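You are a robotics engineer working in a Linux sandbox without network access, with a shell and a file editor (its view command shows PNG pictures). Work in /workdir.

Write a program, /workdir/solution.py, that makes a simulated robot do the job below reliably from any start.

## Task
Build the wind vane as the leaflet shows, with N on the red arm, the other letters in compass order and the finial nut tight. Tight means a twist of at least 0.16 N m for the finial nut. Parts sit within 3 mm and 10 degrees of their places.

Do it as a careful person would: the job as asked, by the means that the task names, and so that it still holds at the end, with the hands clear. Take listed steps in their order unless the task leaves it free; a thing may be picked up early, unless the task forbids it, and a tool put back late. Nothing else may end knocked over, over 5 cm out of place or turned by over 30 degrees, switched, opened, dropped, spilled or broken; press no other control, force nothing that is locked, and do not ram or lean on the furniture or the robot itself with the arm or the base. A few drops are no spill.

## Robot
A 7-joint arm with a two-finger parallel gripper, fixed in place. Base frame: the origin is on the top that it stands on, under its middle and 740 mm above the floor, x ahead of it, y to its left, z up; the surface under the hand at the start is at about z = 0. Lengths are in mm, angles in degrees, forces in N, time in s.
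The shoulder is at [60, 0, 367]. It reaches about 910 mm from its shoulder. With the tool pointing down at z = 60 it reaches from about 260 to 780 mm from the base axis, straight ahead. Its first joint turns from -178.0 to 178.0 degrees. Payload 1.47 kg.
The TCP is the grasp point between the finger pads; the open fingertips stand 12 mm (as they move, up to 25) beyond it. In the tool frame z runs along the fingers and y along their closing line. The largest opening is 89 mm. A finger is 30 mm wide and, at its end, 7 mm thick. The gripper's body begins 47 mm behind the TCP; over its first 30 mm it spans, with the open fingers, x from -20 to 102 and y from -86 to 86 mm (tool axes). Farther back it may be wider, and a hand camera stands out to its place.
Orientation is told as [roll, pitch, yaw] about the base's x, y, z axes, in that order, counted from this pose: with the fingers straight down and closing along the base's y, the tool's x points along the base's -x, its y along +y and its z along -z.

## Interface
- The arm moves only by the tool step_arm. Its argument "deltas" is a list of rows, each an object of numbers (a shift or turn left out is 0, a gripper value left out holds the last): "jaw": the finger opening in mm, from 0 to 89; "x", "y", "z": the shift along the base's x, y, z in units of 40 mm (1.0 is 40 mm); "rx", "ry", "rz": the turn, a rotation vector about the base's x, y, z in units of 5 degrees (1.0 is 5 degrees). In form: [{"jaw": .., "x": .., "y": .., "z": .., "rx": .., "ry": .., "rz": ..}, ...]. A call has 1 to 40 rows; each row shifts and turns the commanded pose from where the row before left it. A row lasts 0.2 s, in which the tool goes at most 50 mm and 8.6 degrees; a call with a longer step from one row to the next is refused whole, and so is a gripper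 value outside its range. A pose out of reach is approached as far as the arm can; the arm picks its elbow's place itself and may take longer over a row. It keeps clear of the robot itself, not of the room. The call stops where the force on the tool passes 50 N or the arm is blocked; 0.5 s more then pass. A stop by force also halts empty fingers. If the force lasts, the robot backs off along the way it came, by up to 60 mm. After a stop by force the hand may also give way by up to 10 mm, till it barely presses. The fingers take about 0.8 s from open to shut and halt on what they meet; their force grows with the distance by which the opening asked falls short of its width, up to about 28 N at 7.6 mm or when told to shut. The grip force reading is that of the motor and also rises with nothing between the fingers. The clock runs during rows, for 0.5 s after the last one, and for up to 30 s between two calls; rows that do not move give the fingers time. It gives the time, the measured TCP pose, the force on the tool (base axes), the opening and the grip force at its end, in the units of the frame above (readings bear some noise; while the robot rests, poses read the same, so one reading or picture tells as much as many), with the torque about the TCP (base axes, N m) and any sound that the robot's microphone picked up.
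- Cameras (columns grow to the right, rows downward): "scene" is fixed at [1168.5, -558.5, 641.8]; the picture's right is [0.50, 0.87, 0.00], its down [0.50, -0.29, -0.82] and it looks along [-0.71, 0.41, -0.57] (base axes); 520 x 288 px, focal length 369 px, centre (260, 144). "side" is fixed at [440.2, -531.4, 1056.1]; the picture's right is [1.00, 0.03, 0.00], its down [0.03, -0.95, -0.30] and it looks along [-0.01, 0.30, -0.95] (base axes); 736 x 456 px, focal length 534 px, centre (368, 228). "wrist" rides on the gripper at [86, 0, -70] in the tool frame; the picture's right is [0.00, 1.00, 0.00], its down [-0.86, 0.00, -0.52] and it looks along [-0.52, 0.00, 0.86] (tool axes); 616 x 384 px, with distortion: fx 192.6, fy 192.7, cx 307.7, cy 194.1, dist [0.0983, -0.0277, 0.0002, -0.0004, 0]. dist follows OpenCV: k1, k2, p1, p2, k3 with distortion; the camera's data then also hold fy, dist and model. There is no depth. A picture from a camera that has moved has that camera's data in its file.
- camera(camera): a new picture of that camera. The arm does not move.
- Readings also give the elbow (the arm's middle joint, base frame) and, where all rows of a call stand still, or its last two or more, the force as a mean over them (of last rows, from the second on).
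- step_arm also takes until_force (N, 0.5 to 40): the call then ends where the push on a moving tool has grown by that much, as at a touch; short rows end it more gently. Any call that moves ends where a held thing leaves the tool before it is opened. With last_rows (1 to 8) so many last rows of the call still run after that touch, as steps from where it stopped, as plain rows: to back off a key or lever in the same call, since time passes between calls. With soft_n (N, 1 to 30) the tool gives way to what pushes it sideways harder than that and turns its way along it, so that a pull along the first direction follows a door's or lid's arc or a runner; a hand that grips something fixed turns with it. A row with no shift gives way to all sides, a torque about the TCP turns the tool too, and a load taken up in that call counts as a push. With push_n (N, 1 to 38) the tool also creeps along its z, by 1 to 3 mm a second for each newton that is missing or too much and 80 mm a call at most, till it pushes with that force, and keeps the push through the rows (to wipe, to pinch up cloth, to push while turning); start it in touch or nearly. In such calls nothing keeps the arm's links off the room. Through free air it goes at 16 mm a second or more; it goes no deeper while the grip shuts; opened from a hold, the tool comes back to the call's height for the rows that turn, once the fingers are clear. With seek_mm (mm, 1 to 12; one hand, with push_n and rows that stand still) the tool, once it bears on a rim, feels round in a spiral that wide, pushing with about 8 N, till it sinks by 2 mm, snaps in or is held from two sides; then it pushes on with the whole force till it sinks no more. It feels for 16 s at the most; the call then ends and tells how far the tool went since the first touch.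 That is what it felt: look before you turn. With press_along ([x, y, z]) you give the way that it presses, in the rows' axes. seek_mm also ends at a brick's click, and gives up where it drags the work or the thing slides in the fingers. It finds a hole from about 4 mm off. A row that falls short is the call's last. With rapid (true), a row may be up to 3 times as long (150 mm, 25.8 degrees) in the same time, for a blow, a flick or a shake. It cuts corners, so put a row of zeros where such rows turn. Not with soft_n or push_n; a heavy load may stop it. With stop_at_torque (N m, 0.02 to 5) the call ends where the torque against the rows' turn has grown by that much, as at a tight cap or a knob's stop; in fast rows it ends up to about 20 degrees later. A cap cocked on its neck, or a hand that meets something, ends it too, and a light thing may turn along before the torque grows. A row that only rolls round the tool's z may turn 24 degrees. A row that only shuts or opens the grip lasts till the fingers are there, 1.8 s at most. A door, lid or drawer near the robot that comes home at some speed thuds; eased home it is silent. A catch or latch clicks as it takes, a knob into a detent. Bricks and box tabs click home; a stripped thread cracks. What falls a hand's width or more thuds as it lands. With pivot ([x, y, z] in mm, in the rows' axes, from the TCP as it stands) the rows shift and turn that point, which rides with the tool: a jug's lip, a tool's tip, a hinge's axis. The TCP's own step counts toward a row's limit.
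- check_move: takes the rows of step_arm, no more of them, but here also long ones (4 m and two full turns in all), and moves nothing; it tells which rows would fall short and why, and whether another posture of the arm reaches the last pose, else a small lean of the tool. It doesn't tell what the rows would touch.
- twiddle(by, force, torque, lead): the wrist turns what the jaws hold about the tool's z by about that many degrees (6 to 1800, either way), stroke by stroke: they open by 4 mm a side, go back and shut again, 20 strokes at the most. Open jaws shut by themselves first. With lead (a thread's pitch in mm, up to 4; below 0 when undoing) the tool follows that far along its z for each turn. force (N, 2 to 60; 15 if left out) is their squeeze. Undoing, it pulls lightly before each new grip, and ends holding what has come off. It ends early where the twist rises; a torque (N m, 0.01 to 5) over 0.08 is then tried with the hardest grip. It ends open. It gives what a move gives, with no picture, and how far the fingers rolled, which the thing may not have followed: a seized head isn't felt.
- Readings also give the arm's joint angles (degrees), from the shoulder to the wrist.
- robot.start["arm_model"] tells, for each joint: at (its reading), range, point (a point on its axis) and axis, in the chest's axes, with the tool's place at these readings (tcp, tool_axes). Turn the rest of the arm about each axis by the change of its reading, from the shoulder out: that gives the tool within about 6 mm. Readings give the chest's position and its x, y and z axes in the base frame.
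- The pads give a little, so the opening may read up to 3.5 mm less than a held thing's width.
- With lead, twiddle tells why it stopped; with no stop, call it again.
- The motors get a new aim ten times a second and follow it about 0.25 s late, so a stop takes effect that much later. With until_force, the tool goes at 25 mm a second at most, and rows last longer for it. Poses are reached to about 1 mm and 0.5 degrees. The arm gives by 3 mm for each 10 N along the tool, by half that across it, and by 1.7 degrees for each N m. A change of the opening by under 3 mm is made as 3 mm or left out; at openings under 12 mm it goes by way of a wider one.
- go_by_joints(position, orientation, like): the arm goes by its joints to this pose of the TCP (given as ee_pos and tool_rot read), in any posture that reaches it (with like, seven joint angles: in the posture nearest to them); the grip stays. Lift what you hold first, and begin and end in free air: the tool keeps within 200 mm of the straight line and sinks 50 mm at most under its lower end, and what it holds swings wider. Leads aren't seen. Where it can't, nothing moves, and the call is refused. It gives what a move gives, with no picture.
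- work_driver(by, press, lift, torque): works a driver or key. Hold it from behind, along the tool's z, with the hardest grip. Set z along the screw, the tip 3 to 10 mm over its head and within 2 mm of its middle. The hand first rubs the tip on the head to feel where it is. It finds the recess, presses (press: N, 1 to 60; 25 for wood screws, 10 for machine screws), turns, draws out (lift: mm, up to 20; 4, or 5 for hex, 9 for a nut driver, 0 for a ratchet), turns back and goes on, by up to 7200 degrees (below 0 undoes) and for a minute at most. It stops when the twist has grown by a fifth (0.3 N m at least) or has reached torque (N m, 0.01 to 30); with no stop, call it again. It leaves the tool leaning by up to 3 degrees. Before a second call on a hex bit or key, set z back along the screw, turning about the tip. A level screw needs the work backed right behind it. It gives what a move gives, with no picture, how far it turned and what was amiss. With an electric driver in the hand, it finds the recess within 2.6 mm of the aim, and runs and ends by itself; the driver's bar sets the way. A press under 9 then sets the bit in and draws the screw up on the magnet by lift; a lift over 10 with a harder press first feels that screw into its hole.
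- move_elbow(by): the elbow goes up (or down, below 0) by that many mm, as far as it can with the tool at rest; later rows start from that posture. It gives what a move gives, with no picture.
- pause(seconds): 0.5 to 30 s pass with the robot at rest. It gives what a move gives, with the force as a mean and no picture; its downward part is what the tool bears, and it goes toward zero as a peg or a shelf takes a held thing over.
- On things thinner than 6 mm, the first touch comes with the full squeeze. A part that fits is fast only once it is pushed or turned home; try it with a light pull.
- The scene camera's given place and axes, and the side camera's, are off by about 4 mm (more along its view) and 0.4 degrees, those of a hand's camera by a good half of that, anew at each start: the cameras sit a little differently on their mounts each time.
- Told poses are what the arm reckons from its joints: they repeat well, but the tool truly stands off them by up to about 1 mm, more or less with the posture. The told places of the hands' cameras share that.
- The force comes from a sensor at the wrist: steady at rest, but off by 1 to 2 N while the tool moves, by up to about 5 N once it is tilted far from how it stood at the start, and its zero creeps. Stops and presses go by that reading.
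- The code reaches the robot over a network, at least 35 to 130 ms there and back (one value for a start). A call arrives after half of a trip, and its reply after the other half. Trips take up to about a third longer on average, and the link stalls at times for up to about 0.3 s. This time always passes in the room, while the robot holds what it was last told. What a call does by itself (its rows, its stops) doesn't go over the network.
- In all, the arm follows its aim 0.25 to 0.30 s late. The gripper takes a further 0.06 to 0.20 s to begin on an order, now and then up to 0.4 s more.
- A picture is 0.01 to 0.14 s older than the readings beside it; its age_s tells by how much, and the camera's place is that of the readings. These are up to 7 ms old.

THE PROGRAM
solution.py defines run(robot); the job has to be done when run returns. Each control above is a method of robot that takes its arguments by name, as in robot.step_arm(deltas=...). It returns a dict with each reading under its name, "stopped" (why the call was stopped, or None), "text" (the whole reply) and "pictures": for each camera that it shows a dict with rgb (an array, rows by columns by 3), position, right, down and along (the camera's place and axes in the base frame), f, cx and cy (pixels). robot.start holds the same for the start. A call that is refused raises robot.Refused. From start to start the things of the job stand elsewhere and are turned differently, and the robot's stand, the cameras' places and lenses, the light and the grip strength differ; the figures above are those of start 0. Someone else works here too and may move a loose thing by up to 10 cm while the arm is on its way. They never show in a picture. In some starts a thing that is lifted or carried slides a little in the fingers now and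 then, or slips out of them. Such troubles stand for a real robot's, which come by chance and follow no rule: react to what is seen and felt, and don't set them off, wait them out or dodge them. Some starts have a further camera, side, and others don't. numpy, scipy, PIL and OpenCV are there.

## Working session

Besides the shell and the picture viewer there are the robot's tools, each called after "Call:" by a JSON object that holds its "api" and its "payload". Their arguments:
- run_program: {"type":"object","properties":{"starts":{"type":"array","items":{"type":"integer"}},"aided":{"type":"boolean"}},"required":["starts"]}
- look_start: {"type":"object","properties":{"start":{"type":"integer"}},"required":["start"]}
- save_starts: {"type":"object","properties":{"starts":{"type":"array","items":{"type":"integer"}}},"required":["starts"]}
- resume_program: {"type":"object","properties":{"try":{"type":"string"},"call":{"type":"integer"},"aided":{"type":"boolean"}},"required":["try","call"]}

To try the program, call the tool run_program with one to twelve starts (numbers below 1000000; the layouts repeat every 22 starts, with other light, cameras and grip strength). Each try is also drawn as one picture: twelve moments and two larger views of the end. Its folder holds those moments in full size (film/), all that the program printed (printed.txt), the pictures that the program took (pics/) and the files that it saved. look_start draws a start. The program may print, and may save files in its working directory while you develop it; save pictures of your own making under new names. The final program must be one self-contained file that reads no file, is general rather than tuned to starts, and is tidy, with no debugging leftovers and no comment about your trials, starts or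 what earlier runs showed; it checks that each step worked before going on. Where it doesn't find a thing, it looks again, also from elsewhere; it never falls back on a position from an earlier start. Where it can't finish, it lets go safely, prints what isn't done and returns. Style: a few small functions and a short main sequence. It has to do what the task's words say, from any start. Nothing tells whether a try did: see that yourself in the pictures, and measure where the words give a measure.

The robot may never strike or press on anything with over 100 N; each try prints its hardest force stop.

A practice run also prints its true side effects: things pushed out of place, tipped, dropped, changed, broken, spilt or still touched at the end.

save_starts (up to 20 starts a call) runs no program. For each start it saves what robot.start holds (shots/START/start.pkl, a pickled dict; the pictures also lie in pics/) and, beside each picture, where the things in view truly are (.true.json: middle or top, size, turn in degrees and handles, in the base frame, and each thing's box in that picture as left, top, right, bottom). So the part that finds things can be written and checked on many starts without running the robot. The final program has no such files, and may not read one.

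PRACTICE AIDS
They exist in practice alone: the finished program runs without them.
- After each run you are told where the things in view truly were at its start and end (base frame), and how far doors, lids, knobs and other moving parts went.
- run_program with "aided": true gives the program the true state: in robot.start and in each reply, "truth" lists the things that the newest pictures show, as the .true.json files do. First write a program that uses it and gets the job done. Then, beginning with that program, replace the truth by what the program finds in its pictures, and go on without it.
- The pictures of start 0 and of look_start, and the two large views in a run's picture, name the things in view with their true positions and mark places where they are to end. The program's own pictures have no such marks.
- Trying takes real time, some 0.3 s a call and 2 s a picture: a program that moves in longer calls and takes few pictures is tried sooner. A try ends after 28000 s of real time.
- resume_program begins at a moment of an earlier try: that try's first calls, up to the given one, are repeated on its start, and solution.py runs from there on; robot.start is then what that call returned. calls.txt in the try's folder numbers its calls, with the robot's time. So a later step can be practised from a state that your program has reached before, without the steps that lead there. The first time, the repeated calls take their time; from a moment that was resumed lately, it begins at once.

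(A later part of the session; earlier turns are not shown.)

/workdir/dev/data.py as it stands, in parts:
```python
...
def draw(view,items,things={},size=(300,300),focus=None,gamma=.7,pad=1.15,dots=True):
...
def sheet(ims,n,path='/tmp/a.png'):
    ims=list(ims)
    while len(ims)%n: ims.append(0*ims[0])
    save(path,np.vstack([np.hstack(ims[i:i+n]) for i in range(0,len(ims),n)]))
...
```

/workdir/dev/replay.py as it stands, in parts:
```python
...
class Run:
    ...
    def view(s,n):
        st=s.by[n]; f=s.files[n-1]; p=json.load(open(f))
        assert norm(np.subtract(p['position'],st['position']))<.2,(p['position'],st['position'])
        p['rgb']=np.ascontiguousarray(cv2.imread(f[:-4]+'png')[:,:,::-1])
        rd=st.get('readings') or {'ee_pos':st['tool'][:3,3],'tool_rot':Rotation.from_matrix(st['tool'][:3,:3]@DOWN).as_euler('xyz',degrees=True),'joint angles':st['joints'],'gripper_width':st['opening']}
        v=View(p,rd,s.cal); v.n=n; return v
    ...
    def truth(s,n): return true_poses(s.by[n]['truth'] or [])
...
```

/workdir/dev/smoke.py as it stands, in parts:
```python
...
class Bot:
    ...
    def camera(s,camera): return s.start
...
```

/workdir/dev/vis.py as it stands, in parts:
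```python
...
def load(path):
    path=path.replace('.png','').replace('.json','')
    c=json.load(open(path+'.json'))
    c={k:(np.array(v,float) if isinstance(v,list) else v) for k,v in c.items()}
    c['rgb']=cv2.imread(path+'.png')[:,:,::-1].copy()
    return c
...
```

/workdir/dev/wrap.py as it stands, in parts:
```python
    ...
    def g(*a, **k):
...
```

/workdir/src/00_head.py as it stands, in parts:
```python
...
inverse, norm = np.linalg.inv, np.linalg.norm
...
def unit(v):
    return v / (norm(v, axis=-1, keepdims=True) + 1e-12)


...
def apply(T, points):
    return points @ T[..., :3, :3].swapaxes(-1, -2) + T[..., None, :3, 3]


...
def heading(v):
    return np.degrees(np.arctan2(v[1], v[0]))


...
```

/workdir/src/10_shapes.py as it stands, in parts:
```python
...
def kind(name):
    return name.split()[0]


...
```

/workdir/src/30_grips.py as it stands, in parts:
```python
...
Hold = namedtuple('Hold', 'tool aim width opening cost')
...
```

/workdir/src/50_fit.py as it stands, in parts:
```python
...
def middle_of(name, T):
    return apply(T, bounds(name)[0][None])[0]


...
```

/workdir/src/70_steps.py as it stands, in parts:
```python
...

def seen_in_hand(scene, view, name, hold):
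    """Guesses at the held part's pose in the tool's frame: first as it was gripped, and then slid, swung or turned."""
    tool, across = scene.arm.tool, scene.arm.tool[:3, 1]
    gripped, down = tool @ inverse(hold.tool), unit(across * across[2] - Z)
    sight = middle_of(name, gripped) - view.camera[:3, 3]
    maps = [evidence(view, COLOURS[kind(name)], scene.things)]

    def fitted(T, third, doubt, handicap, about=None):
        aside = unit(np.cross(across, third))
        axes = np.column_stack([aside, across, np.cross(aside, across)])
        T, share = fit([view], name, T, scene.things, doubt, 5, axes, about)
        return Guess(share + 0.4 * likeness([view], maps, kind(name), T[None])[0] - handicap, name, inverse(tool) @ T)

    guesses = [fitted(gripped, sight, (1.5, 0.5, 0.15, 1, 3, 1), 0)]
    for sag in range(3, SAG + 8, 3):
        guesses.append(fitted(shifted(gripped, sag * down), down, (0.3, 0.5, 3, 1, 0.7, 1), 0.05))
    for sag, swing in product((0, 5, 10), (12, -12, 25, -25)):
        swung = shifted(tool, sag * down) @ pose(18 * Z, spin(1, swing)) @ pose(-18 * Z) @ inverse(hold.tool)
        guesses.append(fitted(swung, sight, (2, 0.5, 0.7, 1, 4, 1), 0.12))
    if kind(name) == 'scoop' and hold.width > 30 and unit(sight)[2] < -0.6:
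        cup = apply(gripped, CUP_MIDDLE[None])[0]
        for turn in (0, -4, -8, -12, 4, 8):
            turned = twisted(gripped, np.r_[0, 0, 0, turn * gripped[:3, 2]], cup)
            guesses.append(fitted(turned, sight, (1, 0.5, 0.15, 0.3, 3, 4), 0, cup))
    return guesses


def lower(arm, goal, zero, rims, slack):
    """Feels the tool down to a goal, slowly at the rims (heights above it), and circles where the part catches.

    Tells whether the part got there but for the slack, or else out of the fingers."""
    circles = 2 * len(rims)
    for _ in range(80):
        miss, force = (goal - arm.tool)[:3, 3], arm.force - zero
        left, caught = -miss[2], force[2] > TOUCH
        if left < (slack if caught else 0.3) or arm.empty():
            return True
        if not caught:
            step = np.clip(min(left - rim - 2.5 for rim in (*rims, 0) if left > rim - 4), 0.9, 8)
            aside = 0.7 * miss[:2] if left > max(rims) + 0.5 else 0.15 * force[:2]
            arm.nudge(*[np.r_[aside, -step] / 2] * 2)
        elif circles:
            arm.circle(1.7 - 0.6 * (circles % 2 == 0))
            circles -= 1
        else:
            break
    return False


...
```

```bash
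cd /workdir && t=$(grep "!! confirm" runs/040_start110/log.txt | head -1 | awk '{print $1}'); awk -v a=$((t-100)) -v b=$((t+60)) '$1>=a && $1<=b' runs/040_start110/log.txt | cut -c1-170 | head -80
```

```text
  986     . circle 1.7 [ 428.9 -183.4  111.5] F [1.3 1.  4.7] 35.3
  986    -> lower False 0s
  988    . [0. 0. 4.] [ 428.3 -183.   114.4] F [0.1 0.9 1. ] 35.3
  989    lower 6
  990     . [ 0.   0.3 -1.5] [ 428.9 -182.3  114.3] F [0.  0.8 1.2] 35.3
  992     . [ 0.   0.5 -0.9] [ 428.7 -181.   113.4] F [0.1 0.8 1.1] 35.3
  993     . [ 0.2 -0.5 -0.9] [ 429.6 -181.7  112.1] F [0.  0.9 1. ] 35.3
  994     . [-0.5  0.  -0.9] [ 428.4 -181.7  111.9] F [0.  1.1 1.2] 35.3
  996     . [ 0.   0.  -0.9] [ 428.6 -181.7  111.4] F [0.6 0.7 3.4] 35.3
  999     . circle 1.1 [ 428.5 -181.9  111.6] F [0.3 0.6 1.6] 35.3
 1001     . [ 0.1 -0.  -0.9] [ 428.7 -182.   111.2] F [0.  0.5 3.9] 35.3
 1004     . circle 1.7 [ 429.8 -181.5  111. ] F [0.6 0.5 4.6] 34.9
 1004    -> lower False 0s
 1006    . [0. 0. 4.] [ 428.9 -181.6  113.6] F [0.4 1.  0.9] 34.9
 1007    lower 6
 1008     . [-0.1 -0.  -2. ] [ 424.9 -183.8  114. ] F [0.2 1.  1. ] 34.9
 1010     . [ 0.3  0.1 -0.9] [ 424.8 -183.7  113.1] F [0.2 1.  1. ] 34.9
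 1011     . [ 0.3 -0.  -0.9] [ 425.7 -183.1  112.1] F [0.2 0.9 1.2] 34.9
 1013     . [-0.3 -0.4 -0.9] [ 425.  -184.2  111.5] F [0.3 0.7 1.6] 34.9
 1014     . [ 0.1 -0.  -0.9] [ 425.2 -184.4  111.2] F [0.  0.7 3.9] 34.9
 1018     . circle 1.1 [ 425.9 -184.4  111.1] F [-0.3  0.8  4.5] 34.9
 1021     . circle 1.7 [ 426.  -184.7  111.1] F [0.  0.4 4.6] 34.9
 1021    -> lower False 0s
 1022    . [0. 0. 4.] [ 425.  -184.   114.4] F [0.1 0.9 0.9] 34.9
 1025    carry scoop 1 Plan(Hold(w36 c86 skew0) lean 50 at [ 450.4 -132.6   67.4] up [0. 0. 1.]) 11.5
 1026    INHAND scoop 1 70 lean 50 camup -0.8 nominal err[-0.2  2.2 -0.2][-0.  0. 12.] used err[-0.2  1.7 -0.4][ 0.  2. 12.] w 34.9
 1026    fit cross [70] share 0.46 moved [ 0.3 -0.5 -0.3] [ 0. -0.  0.] err[ 1.2 -0.6 -1.3][ 0. -0.  0.]
 1026    fit hub [70] share 0.46 moved [-0.1  0.4  0.5] [ 0.   0.1 -3.9] err[ 1.2 -0.2 -0.8][ 0. -1.]
 1030    . 0.0 [ 423.  -182.3  115.5] F [0.3 0.9 1.1] 34.9
 1031    lower 6
 1032     . [-0.4 -0.8 -1. ] [ 425.3 -183.1  114.6] F [0.2 0.8 0.7] 34.9
 1034     . [-0.  -0.2 -1.2] [ 425.3 -183.5  112.2] F [0.1 0.9 1. ] 34.9
 1035     . [-0.   0.1 -0.9] [ 425.3 -183.4  112.2] F [0.  0.8 1. ] 34.9
 1037     . [-0.   0.  -0.9] [ 425.3 -183.6  110.9] F [0.2 0.5 1. ] 34.9
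 1038     . [-0.  -0.1 -0.9] [ 425.1 -183.4  110.2] F [0.2 0.6 1. ] 34.9
 1040     . [-0.  -0.  -0.9] [ 425.2 -183.1  109.1] F [0.1 0.8 1. ] 34.9
 1041     . [-0.  -0.  -0.9] [ 425.2 -183.1  109.1] F [0.2 0.8 0.9] 34.9
 1042     . [-0.  -0.  -0.9] [ 425.2 -183.2  108. ] F [0.2 0.9 1.1] 34.9
 1044     . [-0.   0.  -0.9] [ 425.2 -183.3  106.8] F [0.1 0.9 1.1] 34.9
 1045     . [-0.   0.  -4.9] [ 425.1 -183.5  102.4] F [-0.1  0.8  0.6] 34.9
 1047     . [-0.1 -0.  -0.9] [ 425.1 -183.5  101.1] F [-0.1  0.8  0.8] 34.9
 1048     . [-0.1 -0.  -0.9] [ 425.  -183.5  101.1] F [0.  0.8 0.8] 34.9
 1050     . [-0.  -0.  -0.9] [ 425.1 -183.4  100.3] F [0.  0.8 1.2] 34.9
 1051     . [-0.  -0.  -0.9] [ 425.4 -183.5   99.6] F [-0.5  0.4  3.8] 34.9
 1051    -> lower True 0s
 1051    turn_hub Hold(w36 c86 skew0)
 1052     STOP stopped in row 3: the force on the tool changed by as much as was asked; the commanded pose now lies on the row's line, as far along as the tool got [ 426.
 1052    release scoop 1 Hold(w36 c86 skew0)
 1056    confirm scoop 1
 1069     -> look views[71, 72] 1s
 1069     fit cross [71, 72] share 0.57 moved [-1.  -0.2  1.1] [ 0.  -0.1 -0.1] err[ 0.3 -0.8 -0.2][ 0. -0. -0.]
 1069     spin hub [-0.3  0.2 -1.9] err[ 0.9 -0.4 -0.6][0. 1.] yaw on cross 114
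 1069     fit scoop 1 [71, 72] share 0.16 moved [1.8 1.  0.1] [-0.4 -1.1  0.4] err[ -3.4   2.8 -47. ][-1. -1.  7.]
 1069     lose scoop 1
 1086     -> look views[73, 74, 75] 2s
 1086     fit cross [73, 74, 75] share 0.52 moved [-0.3  0.4 -0.2] [ 0.   0.2 -0. ] err[-0.  -0.4 -0.4][ 0. -0. -0.]
 1086     spin hub [ 0.3 -0.4  0.1] err[ 0.7 -0.2 -0.4][0. 1.] yaw on cross 114
 1086     lose scoop 1
 1086    !! confirm it does not sit on its seat
 1086   !! slide_on it does not sit on its seat
 1101   -> look views[76, 77] 1s
 1101   fit cross [76, 77] share 0.56 moved [ 0.2 -0.3  0.2] [-0.1 -0.   0. ] err[ 0.1 -0.7 -0.2][ 0. -0. -0.]
 1101   spin hub [-0.1  0.2 -0.4] err[ 1.1 -0.6 -0.7][0. 0.] yaw on cross 113
 1101  !! advance it does not sit on its seat
 1101  advance scoop 1
 1101   find_on_cross scoop 1
 1120    -> look views[78, 79] 1s
 1120    fit cross [78, 79] share 0.58 moved [-0.   0.3  0.4] [-0.  -0.   0.1] err[ 0.1 -0.4  0.2][-0. -0.  0.]
 1120    spin hub [ 0.1 -0.1 -1.1] err[ 0.9 -0.4 -0.2][ 0. -1.] yaw on cross 112
 1120   -> find_on_cross False 2s
 1120   find_again scoop 1
 1142    -> look views[80, 81, 82] 2s
 1142    -> search scoop 0.84 err[ 1.1 -0.2  0.8][1. 0. 1.] scoop 0.84 err[ 1.1 -0.2  0.7][1. 0. 1.] scoop 0.82 err[ 1.  -0.1  0.6][-0. -2.  0.] 1s
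 1142    discovered scoop 1 err[ 1.1 -0.2  0.8][1. 0. 1.] |
 1142   -> find_again True 3s
 1142   inspect scoop 1
```

```bash
cd /workdir && awk '$1>=905 && $1<=988' runs/040_start110/log.txt | cut -c1-170 | head -50; grep -h "INHAND scoop" runs/0{36,37,39,40}*/log.txt | grep -v "camup [0-9-]*\.[0-9] nominal ?" | wc -l
```

```text
  906   slide_on scoop 1 Plan(Hold(w36 c86 skew0) lean 49 at [ 450.  -133.4   67.8] up [ 0. -0.  1.])
  906    carry scoop 1 Plan(Hold(w36 c86 skew0) lean 49 at [ 450.  -133.4   67.8] up [ 0. -0.  1.]) 11.5
  914    INHAND scoop 1 68 lean 49 camup -0.8 nominal err[0.4 2.2 0. ][-1.  1. 11.] used err[ 0.4  1.6 -0.1][-1.  2. 11.] w 35.3
  914    fit cross [68] share 0.46 moved [ 0.7  0.1 -0.8] [ 0.  0. -0.] err[ 0.7 -0.4 -0.8][ 0. -0.  0.]
  914    fit hub [68] share 0.49 moved [-0.   0.1  0.1] [ 0.1 -0.2  0.1] err[ 0.7 -0.3 -0.7][ 0. -0.]
  918    . 0.0 [ 428.4 -183.6  116. ] F [-0.1  0.9  1.2] 35.3
  918    lower 6
  920     . [-0.6 -0.3 -2.8] [ 427.6 -184.7  113.4] F [0.1 0.9 1.3] 35.3
  921     . [-0.   0.5 -0.9] [ 427.7 -184.5  112.3] F [0.1 0.9 1.2] 35.3
  922     . [-0.1  0.3 -0.9] [ 428.3 -183.7  111.4] F [0.  0.9 1.1] 35.3
  924     . [-0.5 -0.2 -0.9] [ 427.1 -184.   111.1] F [0.3 0.7 3.4] 35.3
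  927     . circle 1.1 [ 427.4 -184.1  111.2] F [0.2 0.8 2.2] 35.3
  929     . [ 0.1  0.  -0.9] [ 427.5 -184.2  111. ] F [-0.2  0.5  4.1] 35.3
  932     . circle 1.7 [ 428.2 -184.   111.1] F [0.2 0.2 4.7] 35.3
  932    -> lower False 0s
  934    . [0. 0. 4.] [ 427.  -183.8  113.7] F [0.2 0.9 1. ] 35.3
  934    lower 6
  936     . [-0.3  0.2 -1.5] [ 427.  -183.4  113.1] F [0.1 0.7 1.1] 35.3
  937     . [-0.2  0.1 -0.9] [ 426.2 -182.8  112.1] F [0.  0.6 1.1] 35.3
  939     . [ 0.3 -0.3 -0.9] [ 426.8 -183.6  111.9] F [0.  0.9 1. ] 35.3
  940     . [-0.1  0.3 -0.9] [ 427.3 -182.9  111. ] F [0.2 0.9 1. ] 35.3
  942     . [ 0.   0.  -0.9] [ 427.4 -183.   110.5] F [0.8 0.6 3.4] 35.3
  945     . circle 1.1 [ 427.9 -183.1  110.8] F [0.6 0.3 4.8] 35.3
  948     . circle 1.7 [ 428.2 -183.3  110.7] F [1.  0.5 4.1] 35.3
  948    -> lower False 0s
  950    . [0. 0. 4.] [ 427.  -182.6  113.7] F [0.2 0.9 1. ] 35.3
  951    lower 6
  952     . [-0.1  0.3 -2.3] [ 428.2 -185.4  112.8] F [0.1 1.  1.2] 35.3
  954     . [-0.3 -0.2 -0.9] [ 427.5 -186.3  111.6] F [0.1 1.1 1. ] 35.3
  955     . [ 0.2  0.4 -0.9] [ 427.8 -185.9  111.2] F [0.1 1.  1. ] 35.3
  957     . [-0.1  0.1 -0.9] [ 427.3 -185.4  110.7] F [0.3 0.4 3.6] 35.3
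  960     . circle 1.1 [ 428.  -185.6  110.5] F [0.8 0.6 3.8] 35.3
  964     . circle 1.7 [ 428.2 -185.7  110.5] F [0.9 0.6 3.9] 35.3
  964    -> lower False 0s
  965    . [0. 0. 4.] [ 427.8 -185.1  114.2] F [0.3 1.  0.9] 35.3
  967    carry scoop 1 Plan(Hold(w36 c86 skew0) lean 50 at [ 450.4 -133.3   67.3] up [-0.  0.  1.]) 11.5
  969    INHAND scoop 1 69 lean 50 camup -0.8 nominal err[0.4 2.1 0. ][ 0. -0. 11.] used err[ 0.5  1.6 -0.2][ 1.  1. 11.] w 35.3
  969    fit cross [69] share 0.45 moved [ 0.3  0.4 -0.3] [0.1 0.  0. ] err[ 1.  -0.1 -1. ][ 0. -0.  0.]
  969    fit hub [69] share 0.46 moved [-0.1  0.5  0.4] [-0.2  0.1 -0.4] err[ 0.9  0.4 -0.7][ 0. -0.]
  972    . 0.0 [ 427.8 -184.1  116.3] F [-0.1  0.9  1.1] 35.3
  972    lower 6
  974     . [-0.1  0.6 -2.4] [ 428.3 -183.2  113.7] F [0.2 1.  1.2] 35.3
  975     . [-0.5 -0.1 -0.9] [ 427.1 -183.2  112.6] F [0.2 1.  1.2] 35.3
  977     . [ 0.4 -0.1 -0.9] [ 427.1 -183.2  112.6] F [0.1 0.9 1.2] 35.3
  978     . [ 0.4 -0.1 -0.9] [ 428.6 -183.   111.8] F [0.1 1.1 2.3] 35.3
  980     . [ 0.   0.  -0.9] [ 428.7 -183.2  111.8] F [0.3 0.4 5.2] 35.3
  983     . circle 1.1 [ 428.9 -183.1  111.6] F [-0.3  0.9  5.6] 35.3
  986     . circle 1.7 [ 428.9 -183.4  111.5] F [1.3 1.  4.7] 35.3
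  986    -> lower False 0s
  988    . [0. 0. 4.] [ 428.3 -183.   114.4] F [0.1 0.9 1. ] 35.3
152
```

```bash
cd /workdir && cat dev/inhand_make.py dev/inhand.py; cat > /tmp/v.py <<'EOF'
exec(open('/workdir/dev/replay.py').read())
R=Run('040_start110')
ims=[]
for n in (68,70):
    s=R.by[n]; h=Hold(*s['hold']); v=R.view(n); T=s['tool']@inverse(h.tool)
    tr=R.truth(n); k=min([k for k in tr if kind(k)=='scoop'],key=lambda k:norm(middle_of(k,tr[k])-middle_of(k,T)))
    ims+=[draw(v,[('scoop 1',T)],s['things'],(460,460),pad=2.2,dots=False),draw(v,[('scoop 1',T)],s['things'],(460,460),pad=2.2),draw(v,[('scoop 1',tr[k])],s['things'],(460,460),focus=('scoop 1',T),pad=2.2)]
sheet(ims,3)
EOF
python /tmp/v.py
```

```text
# collects upright in-hand cases with truth into dev/inhand.pkl
exec(open('/workdir/dev/replay.py').read())
cases=[]
for d in sorted(glob.glob('/workdir/runs/03[1-9]_*')+glob.glob('/workdir/runs/04*')):
    run=os.path.basename(d)
    if not os.path.exists(d+'/states.pkl'): continue
    try: R=Run(run)
    except Exception: continue
    for st in R.states:
        if 'hold' not in st or not st['truth']: continue
        name,hold=st['held'],Hold(*st['hold']); nom=st['tool']@inverse(hold.tool)
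        if nom[2,2]<.98 or norm(nom[:2,3]-st['things']['cross'][:2,3])>115: continue
        th=R.truth(st['n']); ks=[k for k in th if kind(k)==kind(name)]
        if not ks: continue
        k=min(ks,key=lambda k:norm(middle_of(k,th[k])-middle_of(k,nom)))
        if norm(middle_of(k,th[k])-middle_of(k,nom))>30 or th[k][2,2]<.9: continue
        tilt=min([t for t in st['truth'] if TRUE_NAMES.get(t['name'])==kind(name)],key=lambda t:norm(t['centre']-middle_of(k,nom)))['tilt']
        cases.append((run,st['n'],th[k],tilt))
pickle.dump(cases,open('/workdir/dev/inhand.pkl','wb')); print(len(cases))
# usage: inhand.py scoop|other [file with variants]: error of seen_in_hand at the part's foot
exec(open('/workdir/dev/replay.py').read())
from types import SimpleNamespace as NS
np.set_printoptions(precision=1,suppress=True,linewidth=200)
VARIANTS={'now':seen_in_hand}
if len(sys.argv)>2: exec(open(sys.argv[2]).read())
runs={}; rows=[]
for run,n,true,tilt in pickle.load(open('/workdir/dev/inhand.pkl','rb')):
    if run not in runs: runs={run:Run(run)}
    R=runs[run]; st=R.by[n]; name,hold=st['held'],Hold(*st['hold'])
    if (kind(name)=='scoop')!=(sys.argv[1]=='scoop'): continue
    v=R.view(n); sc=NS(arm=NS(tool=st['tool']),things=st['things'])
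    def err(T):
        D=inverse(true)@T; yaw=heading(D[:3,0]) if kind(name) in 'scoop N E S W vane' else 0
        at=apply(D,np.array([[0,0,7.]]))[0]-7*Z
        return np.r_[at,(yaw+90)%180-90,np.degrees(np.arccos(T[2,2].clip(-1,1)))-tilt]
    if os.environ.get('STEEP') and unit(true[:3,3]-v.camera[:3,3])[2]>-.6: continue
    rows.append((run[4:],n,name,lean(st['tool']),st['tool'][2,0],tilt,[err(st['tool']@inverse(hold.tool))]+[err(st['tool']@f(sc,v,name,hold)) for f in VARIANTS.values()]))
E=np.array([r[-1] for r in rows]); xy=norm(E[:,:,:2]-np.median(E[:,1:,:2],(0,1))*0,axis=2)
for k,label in enumerate(['nominal',*VARIANTS]):
    print('%-8s'%label,'mean',E[:,k].mean(0),'sd',E[:,k].std(0),'xy 50/75/90/100',np.percentile(xy[:,k],[50,75,90,100]),'>2.5:',(xy[:,k]>2.5).sum(),'of',len(xy))
for r,x in zip(rows,xy):
    if x[-1]>3 : print(*r[:3],'lean %.0f up %.1f tilt %.0f'%r[3:6],r[6][0],r[6][-1])
pickle.dump(rows,open('/tmp/rows.pkl','wb'))
```

View /tmp/a.png

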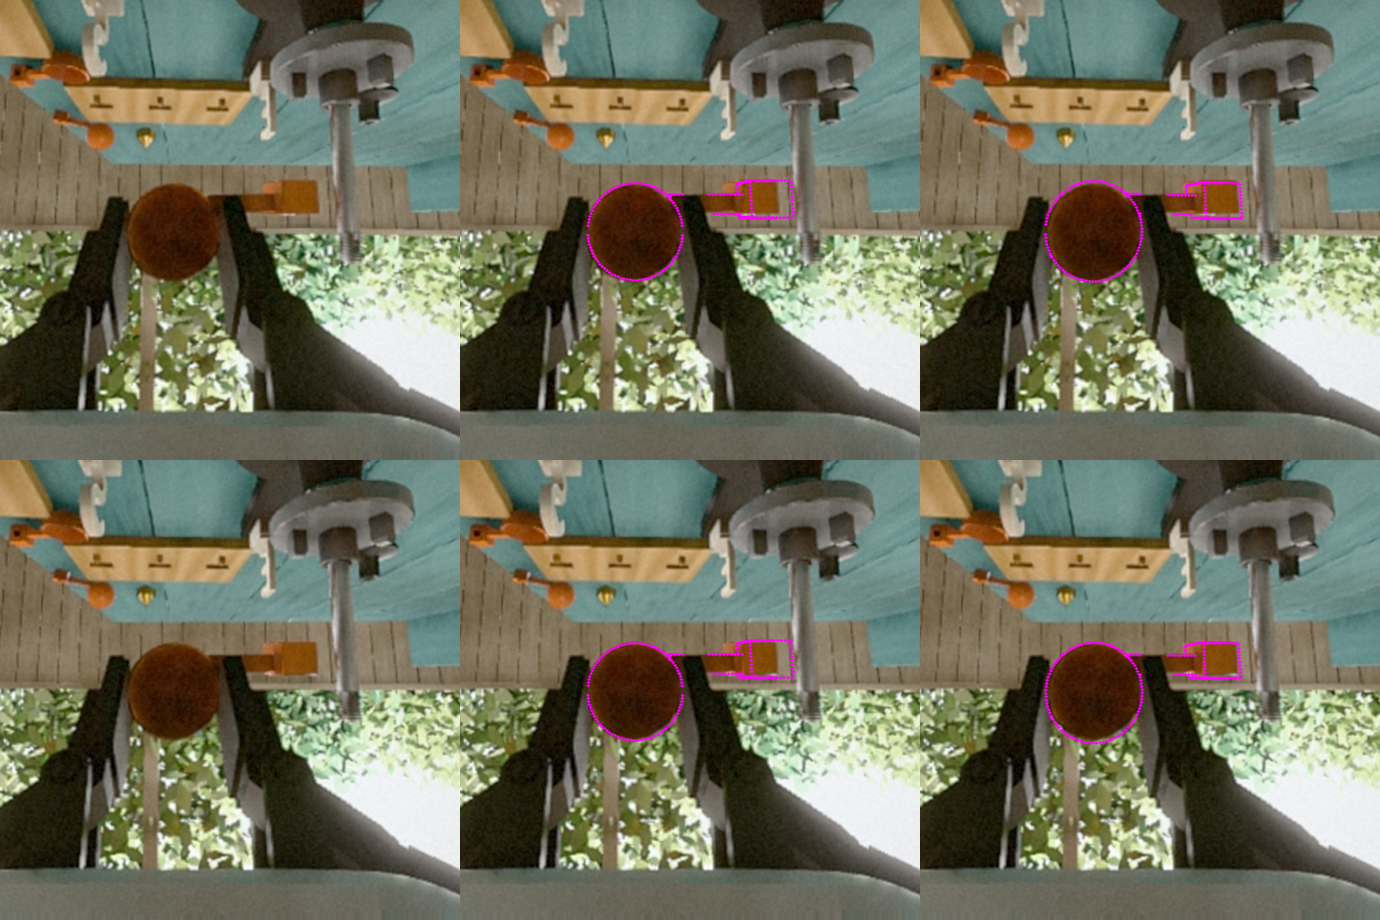

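```bash
cd /workdir && sed -i "s#glob.glob('/workdir/runs/03\[1-9\]_\*')#glob.glob('/workdir/runs/039_*')#" dev/inhand_make.py && python dev/inhand_make.py && cat > dev/inhand2.py <<'EOF'
# caches all guesses (with cup turns in every view) for scoop cases
exec(open('/workdir/dev/replay.py').read())
from types import SimpleNamespace as NS
src=open('/workdir/src/70_steps.py').read(); i=src.index('def seen_in_hand'); j=src.index('def lower')
exec(src[i:j].replace(" and unit(sight)[2] < -0.6","").replace("(0, -4, -8, -12, 4, 8)","(0, -4, -8, -12, 4, 8, 12, -16)"))
half=int(sys.argv[1]); runs={}; rows=[]
for k,(run,n,true,tilt) in enumerate(pickle.load(open('/workdir/dev/inhand.pkl','rb'))):
    if int(run.split('start')[1])%2!=half: continue
    if run not in runs: runs={run:Run(run)}
    R=runs[run]; st=R.by[n]; name,hold=st['held'],Hold(*st['hold'])
    if kind(name)!='scoop': continue
    v=R.view(n); sc=NS(arm=NS(tool=st['tool']),things=st['things'])
    def err(T):
        D=inverse(true)@T; return np.r_[apply(D,np.array([[0,0,7.]]))[0]-7*Z,heading(D[:3,0])]
    G=seen_in_hand(sc,v,name,hold); nom=st['tool']@inverse(hold.tool)
    rows.append(dict(run=run[4:],n=n,w=hold.width,sight=unit(middle_of(name,nom)-v.camera[:3,3])[2],nom=err(nom),score=np.array([g.score for g in G]),err=np.array([err(st['tool']@g.pose) for g in G])))
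pickle.dump(rows,open(f'/tmp/ih{half}.pkl','wb'))
EOF
(OMP_NUM_THREADS=1 python dev/inhand2.py 0 & OMP_NUM_THREADS=1 python dev/inhand2.py 1; wait); cat > /tmp/v.py <<'EOF'
import pickle,numpy as np
np.set_printoptions(precision=1,suppress=True,linewidth=200)
rows=pickle.load(open('/tmp/ih0.pkl','rb'))+pickle.load(open('/tmp/ih1.pkl','rb'))
print(len(rows),sum(r['w']>30 for r in rows),sum(r['sight']>-.6 for r in rows))
for r in rows:
    if r['w']<30: continue
    b=r['score'][:-8].argmax(); t=len(r['score'])-8+r['score'][-8:].argmax()
    if r['sight']>-.6 and (r['score'][t]-r['score'][b]>0.015 or np.hypot(*r['err'][b][:2])>3):
        print(r['run'],r['n'],'sight %.1f'%r['sight'],'plain',r['err'][b],'turned',r['err'][t],'gain %.2f'%(r['score'][t]-r['score'][b]))
for h in (9,0,.02,.04,.06,.08,.1):
    e=[]
    for r in rows:
        if r['w']>30 and r['sight']>-.6:
            s=r['score'].copy(); s[-8:]-=h; e.append(np.hypot(*r['err'][s.argmax()][:2]))
    print(h,np.percentile(e,[50,75,90,100]),(np.array(e)>2.5).sum(),len(e))
EOF
python /tmp/v.py
```

```text
244
66 66 18
start100 86 sight -0.2 plain [-0.3  1.1  0.1  0.7] turned [-0.7  2.   2.7 -0.5] gain 0.13
start110 68 sight 0.0 plain [-0.3 -6.2 -0.7 11.2] turned [-0.3  1.6 -1.5  2.6] gain 0.13
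start110 69 sight 0.0 plain [-0.7 -5.8  0.2 10.5] turned [-0.7  2.  -0.6  2.7] gain 0.18
start110 70 sight 0.0 plain [-0.5 -7.3 -0.2 11.9] turned [-0.6  3.2 -1.1 -0.2] gain 0.20
start110 116 sight 0.1 plain [-0.6  3.2 -0.4 -1.7] turned [-0.5  3.4 -0.5 -2.2] gain 0.01
start110 117 sight 0.1 plain [ 0.   4.  -0.7 -1.9] turned [ 0.   4.4 -0.7 -2.6] gain -0.00
start112 92 sight 0.2 plain [-1.1  2.2 -0.7  3.9] turned [-1.3  4.  -0.7  0.4] gain 0.11
start112 99 sight -0.2 plain [ 0.2 -0.2 -0.9  2.8] turned [-0.2  0.9  2.5  1. ] gain 0.07
start97 83 sight -0.2 plain [-1.7  2.6  0.1 -0.1] turned [-1.7  2.6  0.1 -0.2] gain 0.00
start107 76 sight 0.4 plain [-0.7  2.5 -0.1  1.4] turned [-0.8  2.9  0.1  1.1] gain 0.02
start113 64 sight 0.4 plain [ 1.2  2.8 -0.7  0. ] turned [ 1.   5.2  0.2 -3. ] gain 0.02
start113 83 sight -0.2 plain [-1.9  4.3  0.  -0.6] turned [-1.8  4.5 -0.1 -2.9] gain -0.00
9 [2.6 3.8 6.  7.4] 10 18
0 [2.5 3.4 4.3 5.3] 9 18
0.02 [2.5 3.2 4.1 4.7] 9 18
0.04 [2.5 3.2 4.1 4.7] 9 18
0.06 [2.5 3.2 4.1 4.7] 9 18
0.08 [2.5 3.2 4.1 4.7] 9 18
0.1 [2.5 3.2 4.1 4.7] 9 18
```

```bash
cd /workdir && cat > /tmp/v.py <<'EOF'
import pickle,numpy as np
np.set_printoptions(precision=1,suppress=True,linewidth=200)
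rows=pickle.load(open('/tmp/ih0.pkl','rb'))+pickle.load(open('/tmp/ih1.pkl','rb'))
for lab,f in (('level',lambda r:r['sight']>-.6),('steep',lambda r:r['sight']<=-.6)):
    rs=[r for r in rows if f(r)]
    N=np.array([r['nom'] for r in rs]); P=np.array([r['err'][r['score'][:-8].argmax()] for r in rs]); T=np.array([r['err'][r['score'].argmax()] for r in rs])
    for l,E in (('nom',N),('plain',P),('turned',T)): print(lab,l,'median',np.median(E,0),'sd',E.std(0))
for r in rows:
    if r['sight']>-.6: print(r['run'],r['n'],'%.1f'%r['sight'],r['nom'],r['err'][r['score'][:-8].argmax()],r['err'][r['score'].argmax()],'%.2f'%(r['score'].max()-r['score'][:-8].max()))
EOF
python /tmp/v.py; python dev/inserts.py scoop $(cd runs; ls -d 039_* 040_*) 2>&1 | tail -12 | cut -c1-200
```

```text
level nom median [-0.3  1.1 -0.4  0.5] sd [0.8 3.2 0.8 4.4]
level plain median [-0.3  2.1 -0.2  0.7] sd [0.7 3.4 0.5 4.2]
level turned median [-0.3  2.5  0.  -0.1] sd [0.7 1.1 1.1 1.5]
steep nom median [-0.3  0.8 -0.8  1.2] sd [0.5 1.  0.8 1. ]
steep plain median [-0.2  1.3 -1.4  1.1] sd [0.6 1.  1.2 0.5]
steep turned median [-0.2  1.3 -1.6  1.1] sd [0.6 1.  1.1 0.5]
start100 86 -0.2 [-0.3  0.7 -0.8  0.2] [-0.3  1.1  0.1  0.7] [-0.7  2.   2.7 -0.5] 0.13
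start102 96 -0.2 [ 0.2  1.3  0.3 -0.1] [ 0.3  2.3  0.4 -0.4] [ 0.3  2.3  0.4 -0.4] 0.00
start104 101 0.0 [ 0.4  0.8 -0.7  1. ] [0.  1.2 0.3 0.7] [0.  1.4 0.3 0.8] 0.01
start108 83 -0.2 [ 0.2  0.8 -0.5  0.7] [ 0.2  1.5 -0.3  1.2] [ 0.2  1.5 -0.3  1.2] 0.00
start110 68 0.0 [-1.2 -5.9 -0.3 10.8] [-0.3 -6.2 -0.7 11.2] [-0.3  1.6 -1.5  2.6] 0.13
start110 69 0.0 [-1.2 -5.9  0.1 11. ] [-0.7 -5.8  0.2 10.5] [-0.7  2.  -0.6  2.7] 0.18
start110 70 0.0 [-1.  -6.8 -0.3 11.5] [-0.5 -7.3 -0.2 11.9] [-0.6  3.2 -1.1 -0.2] 0.20
start110 116 0.1 [-0.3  3.2 -0.4 -2.2] [-0.6  3.2 -0.4 -1.7] [-0.5  3.4 -0.5 -2.2] 0.01
start110 117 0.1 [ 0.2  3.6 -1.6 -2.5] [ 0.   4.  -0.7 -1.9] [ 0.   4.  -0.7 -1.9] 0.00
start112 92 0.2 [-1.8 -0.9  0.3  4.6] [-1.1  2.2 -0.7  3.9] [-1.3  4.  -0.7  0.4] 0.11
start112 99 -0.2 [ 0.3 -0.5 -0.4  1.7] [ 0.2 -0.2 -0.9  2.8] [-0.2  0.9  2.5  1. ] 0.07
start101 83 -0.4 [-0.3  1.5 -0.2  0.1] [-0.3  2.6  0.  -0.7] [-0.3  2.6  0.  -0.7] 0.00
start101 84 -0.4 [ 0.3  1.5 -0.9  1. ] [-0.   1.9 -1.2  1. ] [-0.   1.9 -1.2  1. ] 0.00
start103 87 -0.4 [-0.1  0.8 -0.2  0.4] [-0.2  1.7  0.5 -0. ] [-0.3  1.6  0.6  0.1] 0.00
start97 83 -0.2 [-1.5  2.1 -0.5 -0.3] [-1.7  2.6  0.1 -0.1] [-1.7  2.6  0.1 -0.2] 0.00
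start107 76 0.4 [-1.1  2.  -1.   0.7] [-0.7  2.5 -0.1  1.4] [-0.8  2.9  0.1  1.1] 0.02
start113 64 0.4 [ 1.1  2.6 -1.2 -0.1] [ 1.2  2.8 -0.7  0. ] [ 1.   5.2  0.2 -3. ] 0.02
start113 83 -0.2 [-1.1  5.2  2.4 -3.1] [-1.9  4.3  0.  -0.6] [-1.9  4.3  0.  -0.6] 0.00
start104 w36 l60 1/1 [ 1. 2. -1.9] | w36 l50 1/1 [-1.4 0.5 0.1] | w36 l60 1/0 [ 0.2 -0.7 -1. ]
start105 w36 l59 2/0 [ 1.7 1.8 -2.7] | w36 l50 2/0 [-1.3 0.5 -0.2] | w36 l20 1/0 [ 0.5 0.6 -1.5]
start106 w36 l71 0/0 FAIL travel the held thing left the tool; the | w36 l60 2/0 [ 0.3 -0.8 -0.2] | w36 l60 1/2 [-2.3 1. -4.4] | w36 l70 1/1 [ 1. 2.6 -0.6]
start107 w36 l60 1/1 [ 0.2 2. -1.8] | w36 l70 1/0 [ 1.5 -2. -0.8] | w36 l20 1/1 [-1.1 -1.1 -1.6]
start108 w36 l70 4/7 [ 1. -1.8 -1.4] | w36 l60 2/0 [-1.9 0.3 -0.6] | w36 l30 1/1 [ 0.8 0.9 -0.1]
start109 w36 l60 1/1 [ 1.3 0.7 -1.6] | w36 l60 0/0 FAIL travel the held thing left the tool; the | w36 l60 1/1 [ 1. -1.5 -1.5] | w36 l30 0/0 FAIL travel the held thing left the tool; the | w36 l50 1/1
start110 w36 l49 7/12 [ 0.4 1.6 -0.1]FAIL confirm it does not sit on its seat | w36 l70 1/1 [-0.6 1.5 -0.4] | w36 l15 1/0 [ 1.7 -0.3 -0.7] | w36 l50 4/6 [-0.5 -2. -0.3]
start111 w36 l71 5/9 [ 1.3 -0.1 0.4] | w36 l60 1/1 [-1.3 0.2 -1.7] | w36 l60 2/0 [ 0.5 2.6 -2.5]
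start112 w36 l1 1/0 [-0.4 -1.6 -1.9] | w36 l60 1/0 [2.4 2. 0.4] | w36 l30 1/0 [-0.2 0.4 -1. ]
start113 w36 l72 1/1 [ 0.2 -2.8 -0.8] | w36 l60 1/1 [ 0.1 0.3 -4.4] | w36 l30 2/0 [-3.8 -1.6 -0.9]
start114 w36 l60 1/1 [ 0.1 2.7 -1.6] | w36 l60 1/1 [ 1.8 0.3 -2. ] | w36 l20 1/0 [-0.8 0.2 -1.6]
start121 w36 l60 1/2 [-1.8 0.2 -3.1] | w36 l70 2/2 [ 0.8 2.1 -1.1] | w36 l20 1/0 [ 0.6 -0.4 -0.4]
```

```bash
cd /workdir; wc -l src/*.py
```

```text
   92 src/00_head.py
   98 src/10_shapes.py
  217 src/20_reach.py
  152 src/30_grips.py
  120 src/35_seats.py
   84 src/40_arm.py
   27 src/45_viewpoints.py
  212 src/50_fit.py
  192 src/55_search.py
  263 src/60_scene.py
  271 src/70_steps.py
   68 src/90_run.py
 1796 total
```

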